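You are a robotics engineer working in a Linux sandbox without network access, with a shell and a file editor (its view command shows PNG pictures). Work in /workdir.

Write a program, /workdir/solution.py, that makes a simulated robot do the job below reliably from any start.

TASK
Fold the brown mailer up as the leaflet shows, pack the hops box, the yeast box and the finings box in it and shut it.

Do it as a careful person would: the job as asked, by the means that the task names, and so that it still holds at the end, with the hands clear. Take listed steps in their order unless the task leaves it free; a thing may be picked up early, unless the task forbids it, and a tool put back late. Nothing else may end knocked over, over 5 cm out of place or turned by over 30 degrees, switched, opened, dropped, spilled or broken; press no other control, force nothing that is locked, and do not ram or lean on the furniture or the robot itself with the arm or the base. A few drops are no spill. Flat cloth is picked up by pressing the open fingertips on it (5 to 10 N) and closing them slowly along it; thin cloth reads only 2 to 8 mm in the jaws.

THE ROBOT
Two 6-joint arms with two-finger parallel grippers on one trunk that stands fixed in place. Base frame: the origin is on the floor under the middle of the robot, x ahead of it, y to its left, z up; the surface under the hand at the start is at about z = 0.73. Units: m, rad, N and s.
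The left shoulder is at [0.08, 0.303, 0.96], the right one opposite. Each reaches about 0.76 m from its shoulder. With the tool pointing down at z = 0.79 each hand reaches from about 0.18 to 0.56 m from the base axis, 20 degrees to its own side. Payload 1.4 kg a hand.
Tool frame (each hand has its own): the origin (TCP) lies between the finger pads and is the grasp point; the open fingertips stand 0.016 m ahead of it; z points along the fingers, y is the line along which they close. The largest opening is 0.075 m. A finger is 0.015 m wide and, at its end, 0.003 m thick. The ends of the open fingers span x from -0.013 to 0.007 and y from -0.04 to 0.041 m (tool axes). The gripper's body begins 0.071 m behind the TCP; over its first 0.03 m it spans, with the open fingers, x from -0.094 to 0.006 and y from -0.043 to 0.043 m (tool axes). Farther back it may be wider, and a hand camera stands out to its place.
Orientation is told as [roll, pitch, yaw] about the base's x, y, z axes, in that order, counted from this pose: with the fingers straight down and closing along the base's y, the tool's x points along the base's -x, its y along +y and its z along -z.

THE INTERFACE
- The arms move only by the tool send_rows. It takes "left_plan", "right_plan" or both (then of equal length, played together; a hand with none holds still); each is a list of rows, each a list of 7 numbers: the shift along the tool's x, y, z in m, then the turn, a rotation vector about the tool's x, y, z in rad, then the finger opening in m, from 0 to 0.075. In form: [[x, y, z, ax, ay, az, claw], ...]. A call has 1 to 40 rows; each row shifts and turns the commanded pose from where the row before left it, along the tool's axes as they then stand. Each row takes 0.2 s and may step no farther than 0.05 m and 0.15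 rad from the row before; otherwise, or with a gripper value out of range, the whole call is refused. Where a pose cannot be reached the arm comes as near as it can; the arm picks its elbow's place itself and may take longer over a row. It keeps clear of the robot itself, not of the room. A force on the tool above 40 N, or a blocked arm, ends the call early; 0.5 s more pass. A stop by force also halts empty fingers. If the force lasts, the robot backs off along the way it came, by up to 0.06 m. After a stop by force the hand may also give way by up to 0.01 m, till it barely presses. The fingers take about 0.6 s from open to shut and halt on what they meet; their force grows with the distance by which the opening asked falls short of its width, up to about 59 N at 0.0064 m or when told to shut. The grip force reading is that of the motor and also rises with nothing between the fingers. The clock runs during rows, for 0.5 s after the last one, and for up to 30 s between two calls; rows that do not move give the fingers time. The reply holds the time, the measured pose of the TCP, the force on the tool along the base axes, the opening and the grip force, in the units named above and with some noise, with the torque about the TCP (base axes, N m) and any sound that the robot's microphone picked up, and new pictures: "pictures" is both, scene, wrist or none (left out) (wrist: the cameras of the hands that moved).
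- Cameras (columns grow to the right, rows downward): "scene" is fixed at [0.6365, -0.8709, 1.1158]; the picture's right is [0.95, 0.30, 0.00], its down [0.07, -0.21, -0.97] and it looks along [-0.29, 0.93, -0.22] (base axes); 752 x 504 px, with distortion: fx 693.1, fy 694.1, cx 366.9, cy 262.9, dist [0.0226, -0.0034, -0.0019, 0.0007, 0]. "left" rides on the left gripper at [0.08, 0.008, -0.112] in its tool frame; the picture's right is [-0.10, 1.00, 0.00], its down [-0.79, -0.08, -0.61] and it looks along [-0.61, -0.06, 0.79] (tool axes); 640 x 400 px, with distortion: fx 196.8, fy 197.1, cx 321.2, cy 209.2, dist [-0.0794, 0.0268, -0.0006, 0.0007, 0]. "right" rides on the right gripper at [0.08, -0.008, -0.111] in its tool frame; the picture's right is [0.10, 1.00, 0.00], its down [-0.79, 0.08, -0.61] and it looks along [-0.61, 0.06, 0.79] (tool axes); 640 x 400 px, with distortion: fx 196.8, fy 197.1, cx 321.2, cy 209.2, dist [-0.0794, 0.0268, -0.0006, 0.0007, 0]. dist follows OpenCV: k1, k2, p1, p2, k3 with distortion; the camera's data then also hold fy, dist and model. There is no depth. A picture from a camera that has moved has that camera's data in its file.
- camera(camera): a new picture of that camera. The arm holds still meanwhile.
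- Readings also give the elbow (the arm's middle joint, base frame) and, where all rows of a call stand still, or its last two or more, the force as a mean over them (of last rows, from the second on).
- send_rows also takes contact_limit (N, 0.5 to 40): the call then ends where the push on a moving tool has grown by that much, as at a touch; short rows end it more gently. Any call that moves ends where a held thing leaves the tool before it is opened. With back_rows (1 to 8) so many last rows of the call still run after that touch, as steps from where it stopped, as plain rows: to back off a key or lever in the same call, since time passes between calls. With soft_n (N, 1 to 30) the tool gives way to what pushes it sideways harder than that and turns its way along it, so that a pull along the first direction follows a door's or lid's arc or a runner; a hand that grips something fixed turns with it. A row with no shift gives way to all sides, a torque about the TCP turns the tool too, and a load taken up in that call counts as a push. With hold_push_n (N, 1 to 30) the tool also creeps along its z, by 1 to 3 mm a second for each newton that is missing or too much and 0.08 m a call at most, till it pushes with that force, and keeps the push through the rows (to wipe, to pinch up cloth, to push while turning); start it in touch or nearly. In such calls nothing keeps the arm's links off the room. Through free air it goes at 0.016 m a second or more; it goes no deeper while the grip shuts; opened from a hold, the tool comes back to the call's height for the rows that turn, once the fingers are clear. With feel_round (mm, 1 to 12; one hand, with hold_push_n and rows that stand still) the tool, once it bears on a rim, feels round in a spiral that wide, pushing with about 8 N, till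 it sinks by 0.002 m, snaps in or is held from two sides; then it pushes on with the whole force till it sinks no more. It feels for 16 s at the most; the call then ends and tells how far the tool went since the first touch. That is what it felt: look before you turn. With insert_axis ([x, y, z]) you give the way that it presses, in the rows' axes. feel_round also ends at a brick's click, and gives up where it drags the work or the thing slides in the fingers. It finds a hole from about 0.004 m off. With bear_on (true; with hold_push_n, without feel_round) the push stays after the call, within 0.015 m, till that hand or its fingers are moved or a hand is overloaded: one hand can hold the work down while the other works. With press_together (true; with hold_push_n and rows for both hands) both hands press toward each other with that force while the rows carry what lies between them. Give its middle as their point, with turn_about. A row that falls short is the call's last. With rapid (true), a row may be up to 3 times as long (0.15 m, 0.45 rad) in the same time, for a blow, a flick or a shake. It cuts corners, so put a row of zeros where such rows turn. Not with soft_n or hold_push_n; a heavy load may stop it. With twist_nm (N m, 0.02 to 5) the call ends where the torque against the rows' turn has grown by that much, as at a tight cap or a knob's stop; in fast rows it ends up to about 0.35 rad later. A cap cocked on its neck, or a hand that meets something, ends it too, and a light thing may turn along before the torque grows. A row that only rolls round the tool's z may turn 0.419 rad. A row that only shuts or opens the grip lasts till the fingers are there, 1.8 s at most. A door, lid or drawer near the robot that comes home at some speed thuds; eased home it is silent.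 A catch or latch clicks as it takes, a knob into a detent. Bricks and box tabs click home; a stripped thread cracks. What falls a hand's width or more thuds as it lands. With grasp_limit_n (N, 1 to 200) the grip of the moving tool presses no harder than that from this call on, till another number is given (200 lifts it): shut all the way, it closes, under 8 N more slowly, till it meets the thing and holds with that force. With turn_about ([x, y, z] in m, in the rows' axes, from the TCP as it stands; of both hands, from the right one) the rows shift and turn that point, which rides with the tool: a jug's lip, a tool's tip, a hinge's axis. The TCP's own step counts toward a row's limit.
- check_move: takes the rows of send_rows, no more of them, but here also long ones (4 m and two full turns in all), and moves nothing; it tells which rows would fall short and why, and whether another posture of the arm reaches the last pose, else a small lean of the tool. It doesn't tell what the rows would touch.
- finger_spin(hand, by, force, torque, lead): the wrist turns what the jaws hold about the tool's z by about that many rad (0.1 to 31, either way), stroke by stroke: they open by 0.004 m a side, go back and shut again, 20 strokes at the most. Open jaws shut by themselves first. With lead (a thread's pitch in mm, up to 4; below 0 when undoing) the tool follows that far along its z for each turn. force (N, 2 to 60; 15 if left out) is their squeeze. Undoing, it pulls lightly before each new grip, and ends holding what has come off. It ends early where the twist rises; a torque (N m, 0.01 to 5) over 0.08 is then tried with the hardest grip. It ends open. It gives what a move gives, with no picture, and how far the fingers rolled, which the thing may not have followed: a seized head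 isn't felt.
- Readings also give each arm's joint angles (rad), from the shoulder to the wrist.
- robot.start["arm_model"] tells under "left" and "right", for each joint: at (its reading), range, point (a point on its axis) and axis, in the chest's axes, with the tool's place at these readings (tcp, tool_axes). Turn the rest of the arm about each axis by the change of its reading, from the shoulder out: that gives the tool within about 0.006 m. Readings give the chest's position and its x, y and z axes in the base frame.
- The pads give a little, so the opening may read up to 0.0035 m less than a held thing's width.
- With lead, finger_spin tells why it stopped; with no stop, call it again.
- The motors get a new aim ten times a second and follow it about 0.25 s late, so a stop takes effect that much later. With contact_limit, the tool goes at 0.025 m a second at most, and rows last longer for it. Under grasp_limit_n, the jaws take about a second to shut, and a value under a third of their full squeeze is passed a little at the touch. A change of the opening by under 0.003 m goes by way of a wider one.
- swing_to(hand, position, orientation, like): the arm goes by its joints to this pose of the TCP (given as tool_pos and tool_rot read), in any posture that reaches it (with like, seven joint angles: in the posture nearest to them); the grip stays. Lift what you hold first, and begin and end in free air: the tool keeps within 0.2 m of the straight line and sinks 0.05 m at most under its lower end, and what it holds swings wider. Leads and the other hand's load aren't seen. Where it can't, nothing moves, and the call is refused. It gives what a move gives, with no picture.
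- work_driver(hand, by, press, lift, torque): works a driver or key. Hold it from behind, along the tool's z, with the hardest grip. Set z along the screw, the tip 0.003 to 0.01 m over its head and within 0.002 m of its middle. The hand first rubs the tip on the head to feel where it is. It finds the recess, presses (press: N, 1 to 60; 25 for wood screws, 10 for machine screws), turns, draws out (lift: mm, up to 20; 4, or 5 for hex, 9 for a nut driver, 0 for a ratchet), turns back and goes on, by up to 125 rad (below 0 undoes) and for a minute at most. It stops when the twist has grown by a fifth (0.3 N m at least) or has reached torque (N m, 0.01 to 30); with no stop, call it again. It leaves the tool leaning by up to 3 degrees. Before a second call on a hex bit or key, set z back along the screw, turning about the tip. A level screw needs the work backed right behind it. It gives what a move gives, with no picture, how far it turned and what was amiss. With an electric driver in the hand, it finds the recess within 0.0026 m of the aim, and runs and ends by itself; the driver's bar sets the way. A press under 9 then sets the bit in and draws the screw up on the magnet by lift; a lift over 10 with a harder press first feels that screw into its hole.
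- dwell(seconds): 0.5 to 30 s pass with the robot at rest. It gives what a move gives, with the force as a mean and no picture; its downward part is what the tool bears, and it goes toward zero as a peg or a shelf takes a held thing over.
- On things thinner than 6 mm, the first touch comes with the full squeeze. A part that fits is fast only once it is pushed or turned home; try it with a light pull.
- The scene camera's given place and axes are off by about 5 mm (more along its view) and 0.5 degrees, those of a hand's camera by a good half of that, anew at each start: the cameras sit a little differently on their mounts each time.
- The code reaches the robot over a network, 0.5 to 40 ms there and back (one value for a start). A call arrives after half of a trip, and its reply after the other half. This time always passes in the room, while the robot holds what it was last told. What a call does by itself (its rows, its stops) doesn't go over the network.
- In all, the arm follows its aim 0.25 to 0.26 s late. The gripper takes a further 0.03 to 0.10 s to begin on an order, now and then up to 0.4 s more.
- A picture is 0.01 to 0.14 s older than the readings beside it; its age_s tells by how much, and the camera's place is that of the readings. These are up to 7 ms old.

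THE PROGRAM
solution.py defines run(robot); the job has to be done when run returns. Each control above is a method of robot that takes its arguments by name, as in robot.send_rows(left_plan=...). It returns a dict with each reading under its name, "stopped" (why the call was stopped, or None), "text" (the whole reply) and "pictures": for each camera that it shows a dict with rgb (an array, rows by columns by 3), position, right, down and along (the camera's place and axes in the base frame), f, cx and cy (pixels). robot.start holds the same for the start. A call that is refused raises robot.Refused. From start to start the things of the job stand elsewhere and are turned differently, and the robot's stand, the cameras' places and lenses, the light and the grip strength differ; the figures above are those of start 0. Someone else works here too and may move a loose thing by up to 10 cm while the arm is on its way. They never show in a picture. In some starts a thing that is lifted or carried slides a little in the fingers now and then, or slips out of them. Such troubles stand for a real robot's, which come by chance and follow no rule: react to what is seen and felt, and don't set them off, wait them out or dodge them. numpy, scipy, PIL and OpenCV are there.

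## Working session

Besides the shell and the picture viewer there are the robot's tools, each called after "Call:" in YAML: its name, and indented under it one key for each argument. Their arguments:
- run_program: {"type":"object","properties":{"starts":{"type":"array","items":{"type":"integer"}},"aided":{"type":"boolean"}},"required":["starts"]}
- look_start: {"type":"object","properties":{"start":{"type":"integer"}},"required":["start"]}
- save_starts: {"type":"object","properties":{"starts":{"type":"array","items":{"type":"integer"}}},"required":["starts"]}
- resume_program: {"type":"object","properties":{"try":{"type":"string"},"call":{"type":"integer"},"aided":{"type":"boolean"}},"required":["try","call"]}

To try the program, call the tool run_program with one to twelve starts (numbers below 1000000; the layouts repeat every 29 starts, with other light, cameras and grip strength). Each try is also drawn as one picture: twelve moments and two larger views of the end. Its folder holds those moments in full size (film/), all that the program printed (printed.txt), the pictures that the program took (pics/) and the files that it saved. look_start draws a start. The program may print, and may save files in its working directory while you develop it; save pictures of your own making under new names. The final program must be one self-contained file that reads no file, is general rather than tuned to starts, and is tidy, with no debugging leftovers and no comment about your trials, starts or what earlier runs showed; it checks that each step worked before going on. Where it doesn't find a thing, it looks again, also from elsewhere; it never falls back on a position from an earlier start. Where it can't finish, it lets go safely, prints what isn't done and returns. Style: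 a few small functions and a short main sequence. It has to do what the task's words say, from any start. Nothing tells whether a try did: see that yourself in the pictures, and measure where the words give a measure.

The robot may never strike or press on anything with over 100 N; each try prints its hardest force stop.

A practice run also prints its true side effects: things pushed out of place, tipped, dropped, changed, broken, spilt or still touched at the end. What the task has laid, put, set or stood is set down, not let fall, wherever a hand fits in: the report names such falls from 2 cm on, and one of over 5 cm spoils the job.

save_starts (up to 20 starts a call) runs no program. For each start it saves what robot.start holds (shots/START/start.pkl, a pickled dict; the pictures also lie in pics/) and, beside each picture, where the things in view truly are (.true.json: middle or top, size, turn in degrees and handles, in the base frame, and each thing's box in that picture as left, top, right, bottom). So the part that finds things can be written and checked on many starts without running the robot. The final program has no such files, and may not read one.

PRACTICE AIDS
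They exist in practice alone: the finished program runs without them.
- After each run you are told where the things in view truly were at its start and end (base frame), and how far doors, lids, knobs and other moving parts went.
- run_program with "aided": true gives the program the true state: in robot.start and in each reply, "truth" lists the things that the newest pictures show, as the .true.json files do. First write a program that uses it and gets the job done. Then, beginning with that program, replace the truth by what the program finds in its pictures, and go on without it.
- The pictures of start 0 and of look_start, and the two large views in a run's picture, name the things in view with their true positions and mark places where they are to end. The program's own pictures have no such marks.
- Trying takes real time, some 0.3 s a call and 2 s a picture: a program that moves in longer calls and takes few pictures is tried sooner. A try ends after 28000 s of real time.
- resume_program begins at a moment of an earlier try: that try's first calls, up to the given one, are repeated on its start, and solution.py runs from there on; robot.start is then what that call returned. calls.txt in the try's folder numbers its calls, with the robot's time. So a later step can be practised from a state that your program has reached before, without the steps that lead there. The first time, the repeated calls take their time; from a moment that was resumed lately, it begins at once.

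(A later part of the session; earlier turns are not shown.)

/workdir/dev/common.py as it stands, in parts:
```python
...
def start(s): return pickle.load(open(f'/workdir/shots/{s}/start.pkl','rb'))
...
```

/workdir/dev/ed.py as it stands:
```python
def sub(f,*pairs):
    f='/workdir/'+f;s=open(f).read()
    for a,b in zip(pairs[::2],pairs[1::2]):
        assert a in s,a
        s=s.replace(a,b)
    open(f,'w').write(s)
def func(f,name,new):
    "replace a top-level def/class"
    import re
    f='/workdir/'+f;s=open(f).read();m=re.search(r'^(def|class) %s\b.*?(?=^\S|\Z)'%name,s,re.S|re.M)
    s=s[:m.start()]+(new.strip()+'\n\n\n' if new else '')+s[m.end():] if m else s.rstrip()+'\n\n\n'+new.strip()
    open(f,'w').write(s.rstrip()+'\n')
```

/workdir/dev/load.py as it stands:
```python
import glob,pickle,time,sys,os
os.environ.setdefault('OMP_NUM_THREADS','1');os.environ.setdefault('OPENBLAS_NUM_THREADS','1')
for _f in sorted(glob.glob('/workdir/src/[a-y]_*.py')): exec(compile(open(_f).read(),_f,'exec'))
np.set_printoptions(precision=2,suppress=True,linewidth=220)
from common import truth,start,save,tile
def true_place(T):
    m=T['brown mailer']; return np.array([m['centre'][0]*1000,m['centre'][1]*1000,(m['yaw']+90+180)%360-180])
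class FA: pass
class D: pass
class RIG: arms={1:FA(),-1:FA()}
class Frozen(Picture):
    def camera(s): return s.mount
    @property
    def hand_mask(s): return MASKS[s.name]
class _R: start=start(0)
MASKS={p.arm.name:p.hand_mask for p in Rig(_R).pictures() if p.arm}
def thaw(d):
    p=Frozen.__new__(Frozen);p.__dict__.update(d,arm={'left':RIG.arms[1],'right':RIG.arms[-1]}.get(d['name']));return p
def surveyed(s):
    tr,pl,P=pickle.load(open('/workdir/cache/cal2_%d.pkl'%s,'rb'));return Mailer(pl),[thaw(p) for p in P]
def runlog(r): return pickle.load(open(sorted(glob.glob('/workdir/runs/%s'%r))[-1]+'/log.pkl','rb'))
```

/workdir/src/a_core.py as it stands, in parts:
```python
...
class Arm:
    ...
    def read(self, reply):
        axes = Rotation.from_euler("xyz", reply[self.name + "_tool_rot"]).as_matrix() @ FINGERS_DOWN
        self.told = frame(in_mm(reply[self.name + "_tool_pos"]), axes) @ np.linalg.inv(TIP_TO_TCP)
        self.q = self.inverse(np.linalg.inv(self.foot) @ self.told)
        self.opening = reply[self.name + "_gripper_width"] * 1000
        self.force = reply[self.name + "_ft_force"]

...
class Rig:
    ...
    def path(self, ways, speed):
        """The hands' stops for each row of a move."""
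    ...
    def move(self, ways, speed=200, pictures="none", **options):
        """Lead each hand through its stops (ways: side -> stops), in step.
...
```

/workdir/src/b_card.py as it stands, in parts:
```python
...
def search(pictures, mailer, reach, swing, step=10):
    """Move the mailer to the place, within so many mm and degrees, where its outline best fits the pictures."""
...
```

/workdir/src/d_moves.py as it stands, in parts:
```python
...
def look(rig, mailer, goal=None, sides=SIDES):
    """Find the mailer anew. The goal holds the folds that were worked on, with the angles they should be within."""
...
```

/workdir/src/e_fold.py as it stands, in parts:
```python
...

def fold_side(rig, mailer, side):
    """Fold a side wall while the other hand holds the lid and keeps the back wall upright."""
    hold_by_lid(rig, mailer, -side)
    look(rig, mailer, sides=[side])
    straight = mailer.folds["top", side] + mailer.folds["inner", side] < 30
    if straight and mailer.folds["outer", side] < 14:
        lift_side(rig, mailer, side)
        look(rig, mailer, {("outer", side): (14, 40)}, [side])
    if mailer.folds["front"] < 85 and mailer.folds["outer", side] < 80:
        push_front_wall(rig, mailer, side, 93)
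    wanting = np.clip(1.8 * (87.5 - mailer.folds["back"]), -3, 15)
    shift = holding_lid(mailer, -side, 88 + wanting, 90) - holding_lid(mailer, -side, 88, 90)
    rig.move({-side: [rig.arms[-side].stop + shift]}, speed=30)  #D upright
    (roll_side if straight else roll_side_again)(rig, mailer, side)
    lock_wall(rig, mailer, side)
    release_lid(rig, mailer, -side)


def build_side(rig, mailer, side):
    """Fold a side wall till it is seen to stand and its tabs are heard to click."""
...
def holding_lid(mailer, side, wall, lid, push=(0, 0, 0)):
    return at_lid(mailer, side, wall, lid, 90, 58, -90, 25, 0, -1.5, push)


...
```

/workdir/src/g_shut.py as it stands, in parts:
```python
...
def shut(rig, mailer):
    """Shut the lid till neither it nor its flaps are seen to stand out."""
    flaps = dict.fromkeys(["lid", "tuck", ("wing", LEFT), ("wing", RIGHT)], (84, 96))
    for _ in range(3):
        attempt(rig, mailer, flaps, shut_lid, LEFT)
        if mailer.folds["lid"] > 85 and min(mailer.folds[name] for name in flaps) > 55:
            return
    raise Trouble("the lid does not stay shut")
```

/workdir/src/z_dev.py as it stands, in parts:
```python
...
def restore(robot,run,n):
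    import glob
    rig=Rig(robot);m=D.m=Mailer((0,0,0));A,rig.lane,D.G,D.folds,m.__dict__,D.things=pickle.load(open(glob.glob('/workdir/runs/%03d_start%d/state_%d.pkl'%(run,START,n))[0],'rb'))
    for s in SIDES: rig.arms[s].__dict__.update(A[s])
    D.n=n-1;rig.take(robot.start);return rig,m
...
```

View /workdir/runs/087_start32/film.png

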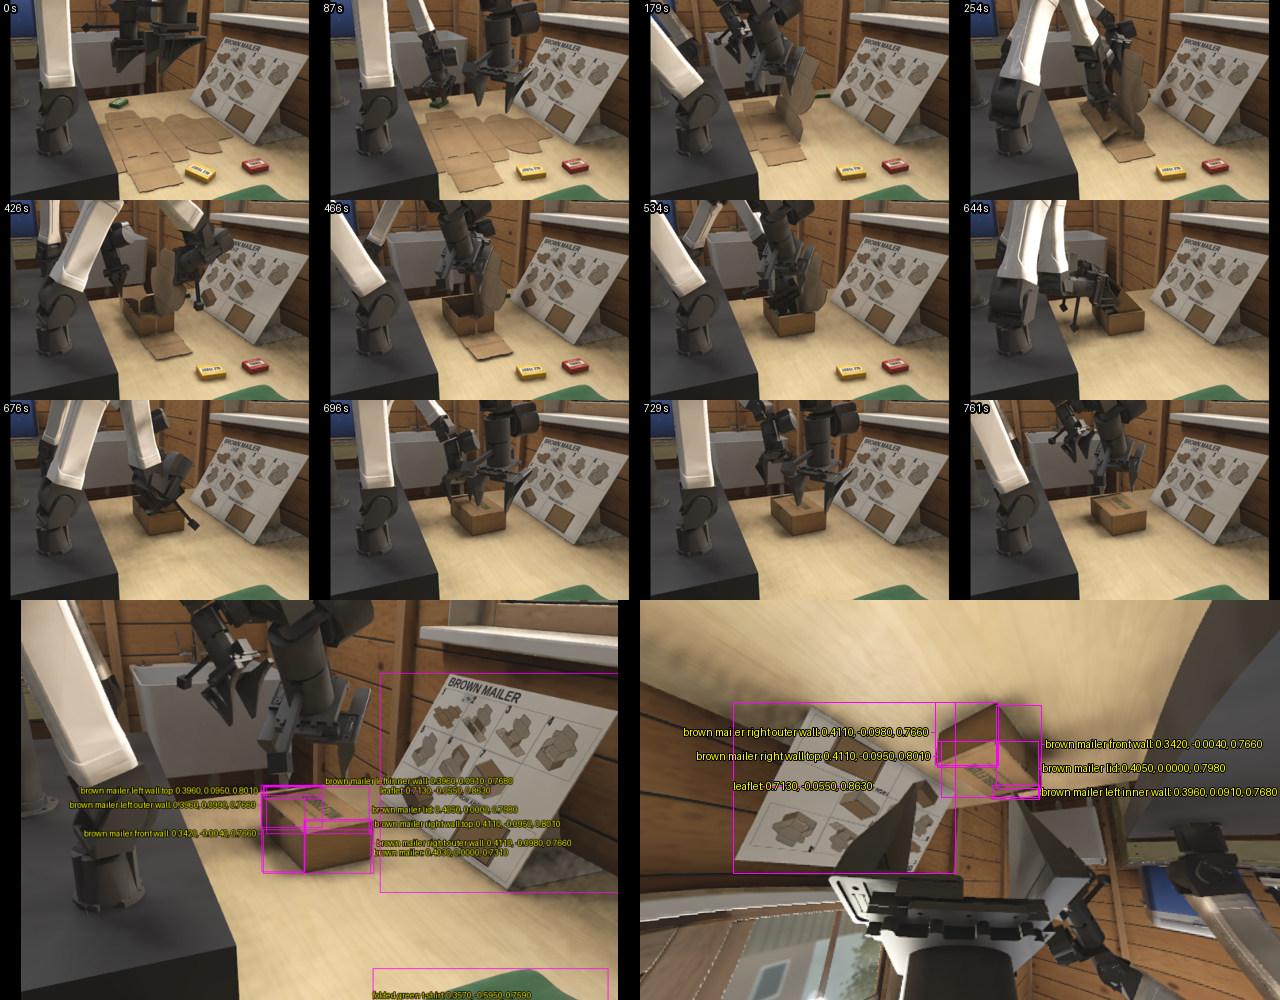

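```bash
cd /workdir/dev && cat > t38.py <<'E'
from load import *
import re
rows=[]
for r in sorted(glob.glob('/workdir/runs/07[3-6]_*')+glob.glob('/workdir/runs/087_*')):
    if not os.path.exists(r+'/log.pkl'): continue
    N=open(r+'/notes.txt').read();L={e['n']:e for e in pickle.load(open(r+'/log.pkl','rb'))}
    n=[re.search(r'(\d+) +%s'%t,N) for t in ('upright','raised l','rolled l','squeezed l','stroked l')]
    if None in n: continue
    f=[L[int(x[1])]['folds'] for x in n];e=L[int(n[0][1])]
    est=[x['m'][1]['back'] for k,x in L.items() if k<e['n'] and 'm' in x][-1]
    rows.append((f[0]['back'],'%s est %.1f BA %.1f %.1f %.1f LI %.1f %.1f %.1f FR %.1f ears %.0f %.0f raised %.0f/%.0f rolled %.1f %.0f/%.0f sq %.0f st %.0f'%(r[-11:],est,*[g['back'] for g in f[:3]],*[g['lid'] for g in f[:3]],f[1]['front'],f[0]['front ear',1],f[0]['back ear',1],f[1]['top',1],f[1]['inner',1],f[2]['outer',1],f[2]['top',1],f[2]['inner',1],f[3]['top',1],f[4]['top',1])))
for _,s in sorted(rows): print(s)
E
python t38.py
```

```text
075_start16 est 86.8 BA 89.2 89.4 89.4 LI -4.4 -4.6 -4.6 FR 89.5 ears 92 91 raised 72/13 rolled 90.3 99/58 sq 70 st 80
/073_start9 est 88.4 BA 89.3 89.3 89.4 LI -5.2 -5.3 -5.3 FR 88.0 ears 88 91 raised 72/13 rolled 90.3 100/57 sq 68 st 70
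/073_start7 est 87.3 BA 89.7 89.8 89.9 LI -7.2 -7.3 -7.4 FR 89.2 ears 94 91 raised 72/13 rolled 89.1 98/59 sq 68 st 80
075_start19 est 84.2 BA 89.7 89.9 89.9 LI -0.9 -0.9 -0.9 FR 89.8 ears 94 92 raised 73/13 rolled 89.1 96/62 sq 69 st 80
075_start18 est 87.8 BA 89.8 90.0 90.0 LI -8.3 -8.5 -8.6 FR 89.1 ears 92 91 raised 73/13 rolled 90.3 99/60 sq 69 st 80
075_start15 est 90.3 BA 90.1 90.2 90.2 LI -4.8 -4.9 -5.0 FR 88.4 ears 93 92 raised 74/12 rolled 90.4 99/58 sq 68 st 80
074_start14 est 88.2 BA 90.6 90.8 90.9 LI -5.7 -5.9 -6.0 FR 89.7 ears 92 92 raised 75/12 rolled 90.4 99/58 sq 68 st 80
087_start32 est 90.3 BA 90.7 90.5 90.6 LI -8.9 -8.9 -9.0 FR 89.8 ears 92 92 raised 73/12 rolled 89.1 93/65 sq 69 st 80
076_start50 est 90.0 BA 91.4 91.5 91.1 LI -9.1 -9.3 -8.9 FR 86.9 ears 94 92 raised 66/19 rolled 89.1 98/60 sq 72 st 80
087_start56 est 91.7 BA 91.4 91.5 91.2 LI -11.0 -11.2 -10.8 FR 89.3 ears 90 92 raised 66/20 rolled 88.6 70/89 sq 66 st 67
076_start53 est 89.4 BA 91.5 91.5 91.1 LI -11.0 -11.0 -10.5 FR 88.9 ears 94 90 raised 67/18 rolled 90.3 99/58 sq 68 st 80
087_start55 est 89.6 BA 91.6 91.5 91.1 LI -11.7 -11.8 -11.3 FR 89.9 ears 94 90 raised 70/20 rolled 90.2 98/59 sq 68 st 80
074_start10 est 89.7 BA 91.7 91.5 91.1 LI -9.8 -9.6 -9.1 FR 88.3 ears 93 92 raised 76/14 rolled 90.3 98/57 sq 68 st 80
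087_start57 est 90.1 BA 91.7 91.5 91.1 LI -11.0 -10.9 -10.4 FR 90.3 ears 94 91 raised 74/14 rolled 90.4 99/60 sq 69 st 80
/073_start8 est 90.3 BA 91.8 91.5 91.1 LI -11.4 -11.2 -10.6 FR 89.9 ears 94 93 raised 66/20 rolled 90.3 99/60 sq 68 st 80
076_start49 est 91.6 BA 91.8 91.5 91.1 LI -11.7 -11.5 -11.0 FR 89.1 ears 94 90 raised 67/19 rolled 90.2 99/61 sq 68 st 80
087_start42 est 91.7 BA 91.9 91.5 91.1 LI -10.8 -10.5 -10.0 FR 89.6 ears 93 92 raised 68/23 rolled 90.4 99/59 sq 69 st 80
076_start29 est 91.3 BA 92.0 91.5 91.1 LI -10.3 -9.7 -9.2 FR 89.2 ears 94 92 raised 69/18 rolled 90.4 99/59 sq 68 st 80
/074_start7 est 90.4 BA 92.2 91.5 91.1 LI -10.5 -9.7 -9.3 FR 85.6 ears 94 90 raised 66/20 rolled 89.2 98/63 sq 68 st 80
073_start11 est 89.8 BA 92.2 91.4 91.1 LI -6.9 -6.2 -5.9 FR 90.1 ears 92 90 raised 67/22 rolled 90.4 99/60 sq 68 st 80
074_start12 est 91.5 BA 92.2 91.5 91.1 LI -11.4 -10.8 -10.3 FR 88.9 ears 92 90 raised 68/15 rolled 90.4 99/57 sq 70 st 80
074_start13 est 90.6 BA 92.2 91.5 91.1 LI -11.0 -10.2 -9.8 FR 90.1 ears 94 93 raised 66/20 rolled 90.4 99/59 sq 68 st 80
075_start12 est 90.9 BA 92.2 91.6 91.1 LI -11.5 -10.8 -10.3 FR 89.8 ears 93 91 raised 67/17 rolled 90.4 99/58 sq 69 st 80
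076_start51 est 90.7 BA 92.2 91.5 91.2 LI -10.1 -9.3 -9.1 FR 88.9 ears 92 90 raised 66/19 rolled 88.4 73/87 sq 68 st 69
076_start52 est 90.5 BA 92.2 91.5 91.1 LI -11.2 -10.5 -10.1 FR 89.4 ears 94 91 raised 66/19 rolled 90.4 99/58 sq 69 st 80
087_start54 est 90.5 BA 92.2 91.6 91.1 LI -12.5 -12.0 -11.4 FR 89.8 ears 91 91 raised 76/13 rolled 90.3 98/56 sq 69 st 80
```

```bash
cd /workdir/dev && python - <<'E'
from ed import *
sub('src/e_fold.py','''    wanting = np.clip(1.8 * (87.5 - mailer.folds["back"]), -3, 15)
    shift = holding_lid(mailer, -side, 88 + wanting, 90) - holding_lid(mailer, -side, 88, 90)
    rig.move({-side: [rig.arms[-side].stop + shift]}, speed=30)  #D upright
''','','''    if mailer.folds["front"] < 85 and mailer''','''    trim_back_wall(rig, mailer, -side)
    if mailer.folds["front"] < 85 and mailer''',
'def fold_side(','''def trim_back_wall(rig, mailer, side):
    """Shift the hand on the lid till the back wall is nearly upright; leaning in, it would pinch the inner wall."""
    for _ in range(2):
        wanting = 86 - mailer.folds["back"]
        if abs(wanting) < 2:
            return
        shift = holding_lid(mailer, side, 88 + min(1.8 * wanting, 15), 90) - holding_lid(mailer, side, 88, 90)
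        rig.move({side: [rig.arms[side].stop + shift]}, speed=30)  #D upright
        look(rig, mailer, sides=[-side])


def fold_side(''')
sub('src/g_shut.py','min(mailer.folds[name] for name in flaps) > 55','mailer.folds["tuck"] > 55','neither it nor its flaps are seen','neither it nor its tuck flap is seen')
E
cat > x30.py <<'E'
def trial(robot):
    global hold_by_lid
    rig,m=restore(robot,87,149 if robot.start['t']<500 else 166);h=hold_by_lid
    def once(*a):
        global hold_by_lid
        hold_by_lid=h
    hold_by_lid=once
    for side in SIDES[:1+(robot.start['t']<500)]: build_side(rig,m,side)
E
cd .. && ./mk x30
```

```text
(no output)
```

Call:
resume_program:
  try: "087_start56"
  call: 149
  aided: true

```text
start 56: the program ran to its end; ended at 585 s after 36 calls; force stops 0; side effects: none; picture: runs/088_start56/film.png
truly, at the start (base frame, m): brown mailer middle [0.282, -0.068, 0.731], turned -87.0 degrees; hops box middle [0.493, 0.188, 0.738], turned 73.0 degrees; brown mailer inside top [0.286, -0.068, 0.733], turned -87.0 degrees; yeast box middle [0.421, -0.29, 0.738], turned -52.0 degrees; finings box middle [0.535, -0.259, 0.738], turned -158.0 degrees; brown mailer left outer wall middle [0.274, 0.065, 0.731], turned to 0.0 degrees (shut 90.0, open 0.0); brown mailer right wall top middle [0.291, -0.239, 0.731], turned to 0.0 degrees (shut 90.0, open 0.0); brown mailer right outer wall middle [0.289, -0.201, 0.731], turned to 0.0 degrees (shut 90.0, open 0.0); brown mailer right inner wall middle [0.293, -0.276, 0.731], turned to 0.0 degrees (shut 90.0, open 0.0); brown mailer left wall top middle [0.272, 0.102, 0.731], turned to 0.0 degrees (shut 90.0, open 0.0); brown mailer right back ear middle [0.383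, -0.185, 0.731], turned to 0.0 degrees (shut 90.0, open 0.0); brown mailer left front ear middle [0.18, 0.049, 0.731], turned to -0.0 degrees (shut 90.0, open 0.0); brown mailer left back ear middle [0.369, 0.06, 0.731], turned to 0.0 degrees (shut 90.0, open 0.0); brown mailer left inner wall middle [0.27, 0.14, 0.731], turned to 0.0 degrees (shut 90.0, open 0.0); brown mailer right front ear middle [0.194, -0.196, 0.731], turned to -0.0 degrees (shut 90.0, open 0.0); brown mailer front wall middle [0.186, -0.073, 0.731], turned to 0.0 degrees (shut 90.0, open 0.0)
truly, at the end (base frame, m): brown mailer middle [0.359, 0.006, 0.731], turned -89.0 degrees; hops box middle [0.612, 0.23, 0.738], turned -7.0 degrees; brown mailer inside top [0.363, 0.006, 0.733], turned -89.0 degrees; yeast box middle [0.398, -0.383, 0.738], turned -15.0 degrees; finings box middle [0.535, -0.259, 0.738], turned -158.0 degrees; brown mailer left wall top middle [0.358, 0.101, 0.801], turned to 79.8 degrees (shut 90.0, open 0.0); brown mailer right wall top middle [0.36, -0.089, 0.801], turned to 79.8 degrees (shut 90.0, open 0.0); brown mailer left lid wing middle [0.437, 0.119, 0.859], turned to 0.8 degrees (shut 90.0, open 0.0); brown mailer right lid wing middle [0.439, -0.106, 0.859], turned to 0.8 degrees (shut 90.0, open 0.0); brown mailer left front ear middle [0.323, 0.1, 0.766], turned to 89.5 degrees (shut 90.0, open 0.0); brown mailer left outer wall middle [0.358, 0.104, 0.766], turned to 89.7 degrees (shut 90.0, open 0.0); brown mailer right outer wall middle [0.36, -0.093, 0.766], turned to 89.7 degrees (shut 90.0, open 0.0); brown mailer left inner wall middle [0.358, 0.097, 0.768], turned to 99.5 degrees (shut 90.0, open 0.0); brown mailer right inner wall middle [0.36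, -0.086, 0.768], turned to 99.5 degrees (shut 90.0, open 0.0); brown mailer right back ear middle [0.395, -0.089, 0.766], turned to 89.5 degrees (shut 90.0, open 0.0); brown mailer lid middle [0.438, 0.007, 0.859], turned to -11.3 degrees (shut 90.0, open 0.0)
truly, parts that move: brown mailer left outer wall turns from 90 (shut) to 0 (open) degrees: 0 at the start, 0 to 90.4 on the way, 89.7 at the end; brown mailer right wall top turns from 90 (shut) to 0 (open) degrees: 0 at the start, -0.6 to 99.3 on the way, 79.8 at the end; brown mailer right outer wall turns from 90 (shut) to 0 (open) degrees: 0 at the start, -0.6 to 90.3 on the way, 89.7 at the end; brown mailer right inner wall turns from 90 (shut) to 0 (open) degrees: 0 at the start, 0 to 110.4 on the way, 99.5 at the end; brown mailer left wall top turns from 90 (shut) to 0 (open) degrees: 0 at the start, 0 to 99.3 on the way, 79.8 at the end; brown mailer right back ear turns from 90 (shut) to 0 (open) degrees: 0 at the start, -4.5 to 151.7 on the way, 89.5 at the end; brown mailer left front ear turns from 90 (shut) to 0 (open) degrees: -0 at the start, -40.7 to 159.8 on the way, 89.5 at the end; brown mailer left back ear turns from 90 (shut) to 0 (open) degrees: 0 at the start, -4.5 to 158.1 on the way, 89.5 at the end
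```

Call:
resume_program:
  try: "087_start56"
  call: 166
  aided: true

```text
start 56: the program ran to its end; ended at 576 s after 14 calls; force stops 0; side effects: none; picture: runs/089_start56/film.png
truly, at the start (base frame, m): brown mailer middle [0.282, -0.068, 0.731], turned -87.0 degrees; hops box middle [0.493, 0.188, 0.738], turned 73.0 degrees; brown mailer inside top [0.286, -0.068, 0.733], turned -87.0 degrees; yeast box middle [0.421, -0.29, 0.738], turned -52.0 degrees; finings box middle [0.535, -0.259, 0.738], turned -158.0 degrees; brown mailer left outer wall middle [0.274, 0.065, 0.731], turned to 0.0 degrees (shut 90.0, open 0.0); brown mailer right wall top middle [0.291, -0.239, 0.731], turned to 0.0 degrees (shut 90.0, open 0.0); brown mailer right outer wall middle [0.289, -0.201, 0.731], turned to 0.0 degrees (shut 90.0, open 0.0); brown mailer right inner wall middle [0.293, -0.276, 0.731], turned to 0.0 degrees (shut 90.0, open 0.0); brown mailer left wall top middle [0.272, 0.102, 0.731], turned to 0.0 degrees (shut 90.0, open 0.0); brown mailer right back ear middle [0.383, -0.185, 0.731], turned to 0.0 degrees (shut 90.0, open 0.0); brown mailer left front ear middle [0.18, 0.049, 0.731], turned to -0.0 degrees (shut 90.0, open 0.0); brown mailer left back ear middle [0.369, 0.06, 0.731], turned to 0.0 degrees (shut 90.0, open 0.0); brown mailer left inner wall middle [0.27, 0.14, 0.731], turned to 0.0 degrees (shut 90.0, open 0.0); brown mailer right front ear middle [0.194, -0.196, 0.731], turned to -0.0 degrees (shut 90.0, open 0.0); brown mailer front wall middle [0.186, -0.073, 0.731], turned to 0.0 degrees (shut 90.0, open 0.0)
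truly, at the end (base frame, m): brown mailer middle [0.374, 0.004, 0.731], turned -90.0 degrees; hops box middle [0.612, 0.23, 0.738], turned -7.0 degrees; brown mailer inside top [0.378, 0.004, 0.733], turned -90.0 degrees; yeast box middle [0.398, -0.383, 0.738], turned -15.0 degrees; finings box middle [0.535, -0.259, 0.738], turned -158.0 degrees; brown mailer right lid wing middle [0.446, -0.109, 0.86], turned to 0.7 degrees (shut 90.0, open 0.0); brown mailer left lid wing middle [0.445, 0.117, 0.86], turned to 0.8 degrees (shut 90.0, open 0.0); brown mailer left wall top middle [0.374, 0.099, 0.801], turned to 79.6 degrees (shut 90.0, open 0.0); brown mailer left front ear middle [0.338, 0.099, 0.766], turned to 89.8 degrees (shut 90.0, open 0.0); brown mailer right front ear middle [0.339, -0.09, 0.766], turned to 92.1 degrees (shut 90.0, open 0.0); brown mailer left outer wall middle [0.374, 0.103, 0.766], turned to 89.7 degrees (shut 90.0, open 0.0); brown mailer left inner wall middle [0.374, 0.095, 0.768], turned to 99.7 degrees (shut 90.0, open 0.0); brown mailer right inner wall middle [0.375, -0.204, 0.733], turned to 0.5 degrees (shut 90.0, open 0.0); brown mailer right wall top middle [0.375, -0.167, 0.732], turned to 0.7 degrees (shut 90.0, open 0.0); brown mailer right outer wall middle [0.375, -0.129, 0.732], turned to 0.2 degrees (shut 90.0, open 0.0); brown mailer right back ear middle [0.408, -0.091, 0.764], turned to 88.7 degrees (shut 90.0, open 0.0)
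truly, parts that move: brown mailer left outer wall turns from 90 (shut) to 0 (open) degrees: 0 at the start, 0 to 90.4 on the way, 89.7 at the end; brown mailer right wall top turns from 90 (shut) to 0 (open) degrees: 0 at the start, 0 to 0.7 on the way, 0.7 at the end; brown mailer right outer wall turns from 90 (shut) to 0 (open) degrees: 0 at the start, 0 to 0.6 on the way, 0.2 at the end; brown mailer right inner wall turns from 90 (shut) to 0 (open) degrees: 0 at the start, 0 to 0.5 on the way, 0.5 at the end; brown mailer left wall top turns from 90 (shut) to 0 (open) degrees: 0 at the start, 0 to 96.5 on the way, 79.6 at the end; brown mailer right back ear turns from 90 (shut) to 0 (open) degrees: 0 at the start, 0 to 88.9 on the way, 88.7 at the end; brown mailer left front ear turns from 90 (shut) to 0 (open) degrees: -0 at the start, -0 to 90.4 on the way, 89.8 at the end; brown mailer left back ear turns from 90 (shut) to 0 (open) degrees: 0 at the start, 0 to 92 on the way, 89.6 at the end
```

```bash
cd /workdir && W=150 ./nt 088_start56; echo; W=150 ./nt 089_start56
```

```text
150 look t485 0.76 [369 10 0] err [1 0 0] BA 91 LI -9 FR 81
151 upright m [0 0 0] BA=90 LI=-11
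152 look t488 0.75 [370 10 -1] err [0 1 0] BA 89 LI -9 FR 81
153 upright m [ 0 -1 0] BA=87 LI=-9
154 look t490 0.76 [371 11 0] err [1 2 0] BA 87 LI -8 FR 81
157 stood l e[ 2 -3 0] w0 F3 g38 m [-1 -2 0] FR=90 BA=87 LI=-9 lo=26
159 raised l e[-2 -1 0] w49 F5 g0 m [-1 -2 0] FR=90 BA=87 LI=-9 lt=74 li=12
160 rolled l e[ 2 -1 2] w30 F6 g2 m [-1 -2 0] FR=90 BA=87 LI=-9 lt=99 li=58
161 squeezed l e[-1 0 -1] w8 F7 g39 m [-4 -1 0] tilt 1 FR=90 BA=86 LI=-7 lt=68 li=112
163 # heard: click, click
163 stroked l e[1 1 3] w9 F15 g12 m [-4 0 0] FR=89 BA=86 LI=-7 lt=80 li=100
164 released l e[ 5 -4 1] w30 F2 g0 m [-4 -1 0] FR=89 BA=86 LI=-7 lt=80 li=100
166 look t526 0.78 [363 17 0] err [1 1 0] BA 85 LI -7(+4) FR 89 lo 88 lt 169(+89) li 8(-92)
169 lid held m [-7 3 1] FR=89 BA=87 LI=-7 lt=80 li=100
170 look t539 0.68 [358 1 1] err [ 1 -2 0] BA 88 LI -8 FR 90
176 look t556 0.75 [359 2 0] err [1 1 0] BA 85 LI -4(+3) FR 91 ro 28
178 raised r e[-5 1 -1] w49 F5 g1 m [-1 -1 0] FR=89 BA=88 LI=-7 rt=77 ri=12
179 rolled r e[ 0 -2 1] w31 F5 g1 m [-1 -1 0] FR=89 BA=88 LI=-7 rt=99 ri=58
180 squeezed r e[-6 -1 -3] w9 F8 g39 m [-9 1 0] tilt 1 FR=89 BA=87 LI=-7 rt=70 ri=110
182 # heard: click, click
182 stroked r e[-4 -2 4] w9 F20 g16 m [-9 0 0] FR=88 BA=87 LI=-8 rt=80 ri=101
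183 released r e[4 5 1] w30 F2 g0 m [-9 0 0] FR=88 BA=87 LI=-8 rt=80 ri=100
185 look t584 0.77 [350 3 0] err [ 0 0 -1] BA 85 LI -7 FR 88 ro 94(+4) rt 105(+25) ri 77(-22)

167 look t535 0.73 [368 3 0] err [2 0 0] BA 90 LI -6(+4) FR 88
168 upright m [-2 0 0] FR=89 BA=91 LI=-10 lo=50 lt=38 li=65
169 look t538 0.70 [368 3 -1] err [ 2 0 -1] BA 88(-3) LI -5(+5) FR 89
171 raised l e[-2 2 -4] w75 F6 g0 m [-1 -1 1] FR=89 BA=91 LI=-10 lt=38 li=65
172 flattened l e[-2 1 -2] w43 F14 g5 m [-2 -5 1] FR=89 BA=89 LI=-8 lt=72 li=66
174 rolled l e[ 3 -3 2] w29 F5 g1 m [-1 -6 2] FR=89 BA=91 LI=-10 lt=72
175 squeezed l e[-2 -2 -2] w9 F9 g37 m [-4 -3 2] tilt 2 FR=87 BA=91 LI=-8 lt=70 li=110
177 # heard: click, click
177 stroked l e[0 0 6] w9 F26 g22 m [-3 -3 1] FR=87 BA=91 LI=-10 lt=80 li=101
178 released l e[ 5 -7 3] w30 F2 g0 m [-3 -3 1] FR=87 BA=91 LI=-10 lt=80 li=100
180 look t576 0.74 [366 2 0] err [2 1 0] BA 88 LI -7 FR 87 lo 93(+3) lt 94(+14) li 90(-9)
```

```bash
cd /workdir && cat final && wc -l src/*.py && awk 'length>120 {print FILENAME": "FNR": "length}' src/[a-h]_*.py
```

```text
#!/usr/bin/env python
import glob,re,py_compile
s=''.join(open(f).read() for f in sorted(glob.glob('/workdir/src/[a-y]_*.py')))
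s='\n'.join(re.sub(r'  #D .*','',l) for l in s.split('\n') if not l.endswith('#D'))
open('/workdir/solution.py','w').write(s);py_compile.compile('/workdir/solution.py',doraise=True)
print(len(s.split('\n')),'lines; long:',sum(len(l)>120 for l in s.split('\n')))
  335 src/a_core.py
  295 src/b_card.py
   95 src/c_things.py
  130 src/d_moves.py
   39 src/d_survey.py
  351 src/e_fold.py
  205 src/f_pack.py
  111 src/g_shut.py
   40 src/h_main.py
   78 src/z_dev.py
 1679 total
src/a_core.py: 249: 124
src/b_card.py: 121: 128
src/b_card.py: 125: 127
src/b_card.py: 131: 124
src/b_card.py: 208: 130
src/b_card.py: 294: 164
src/c_things.py: 44: 125
src/d_moves.py: 56: 126
src/e_fold.py: 17: 123
src/e_fold.py: 80: 123
src/e_fold.py: 96: 135
src/e_fold.py: 143: 129
src/e_fold.py: 170: 130
src/e_fold.py: 201: 122
src/e_fold.py: 208: 125
src/e_fold.py: 219: 126
src/e_fold.py: 220: 140
src/e_fold.py: 228: 122
src/e_fold.py: 318: 123
src/e_fold.py: 326: 133
src/f_pack.py: 33: 130
src/f_pack.py: 73: 126
src/f_pack.py: 82: 122
src/f_pack.py: 138: 128
src/f_pack.py: 173: 136
src/f_pack.py: 178: 137
src/f_pack.py: 179: 148
src/g_shut.py: 11: 128
src/g_shut.py: 18: 121
src/g_shut.py: 40: 121
src/g_shut.py: 68: 127
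src/g_shut.py: 77: 135
```

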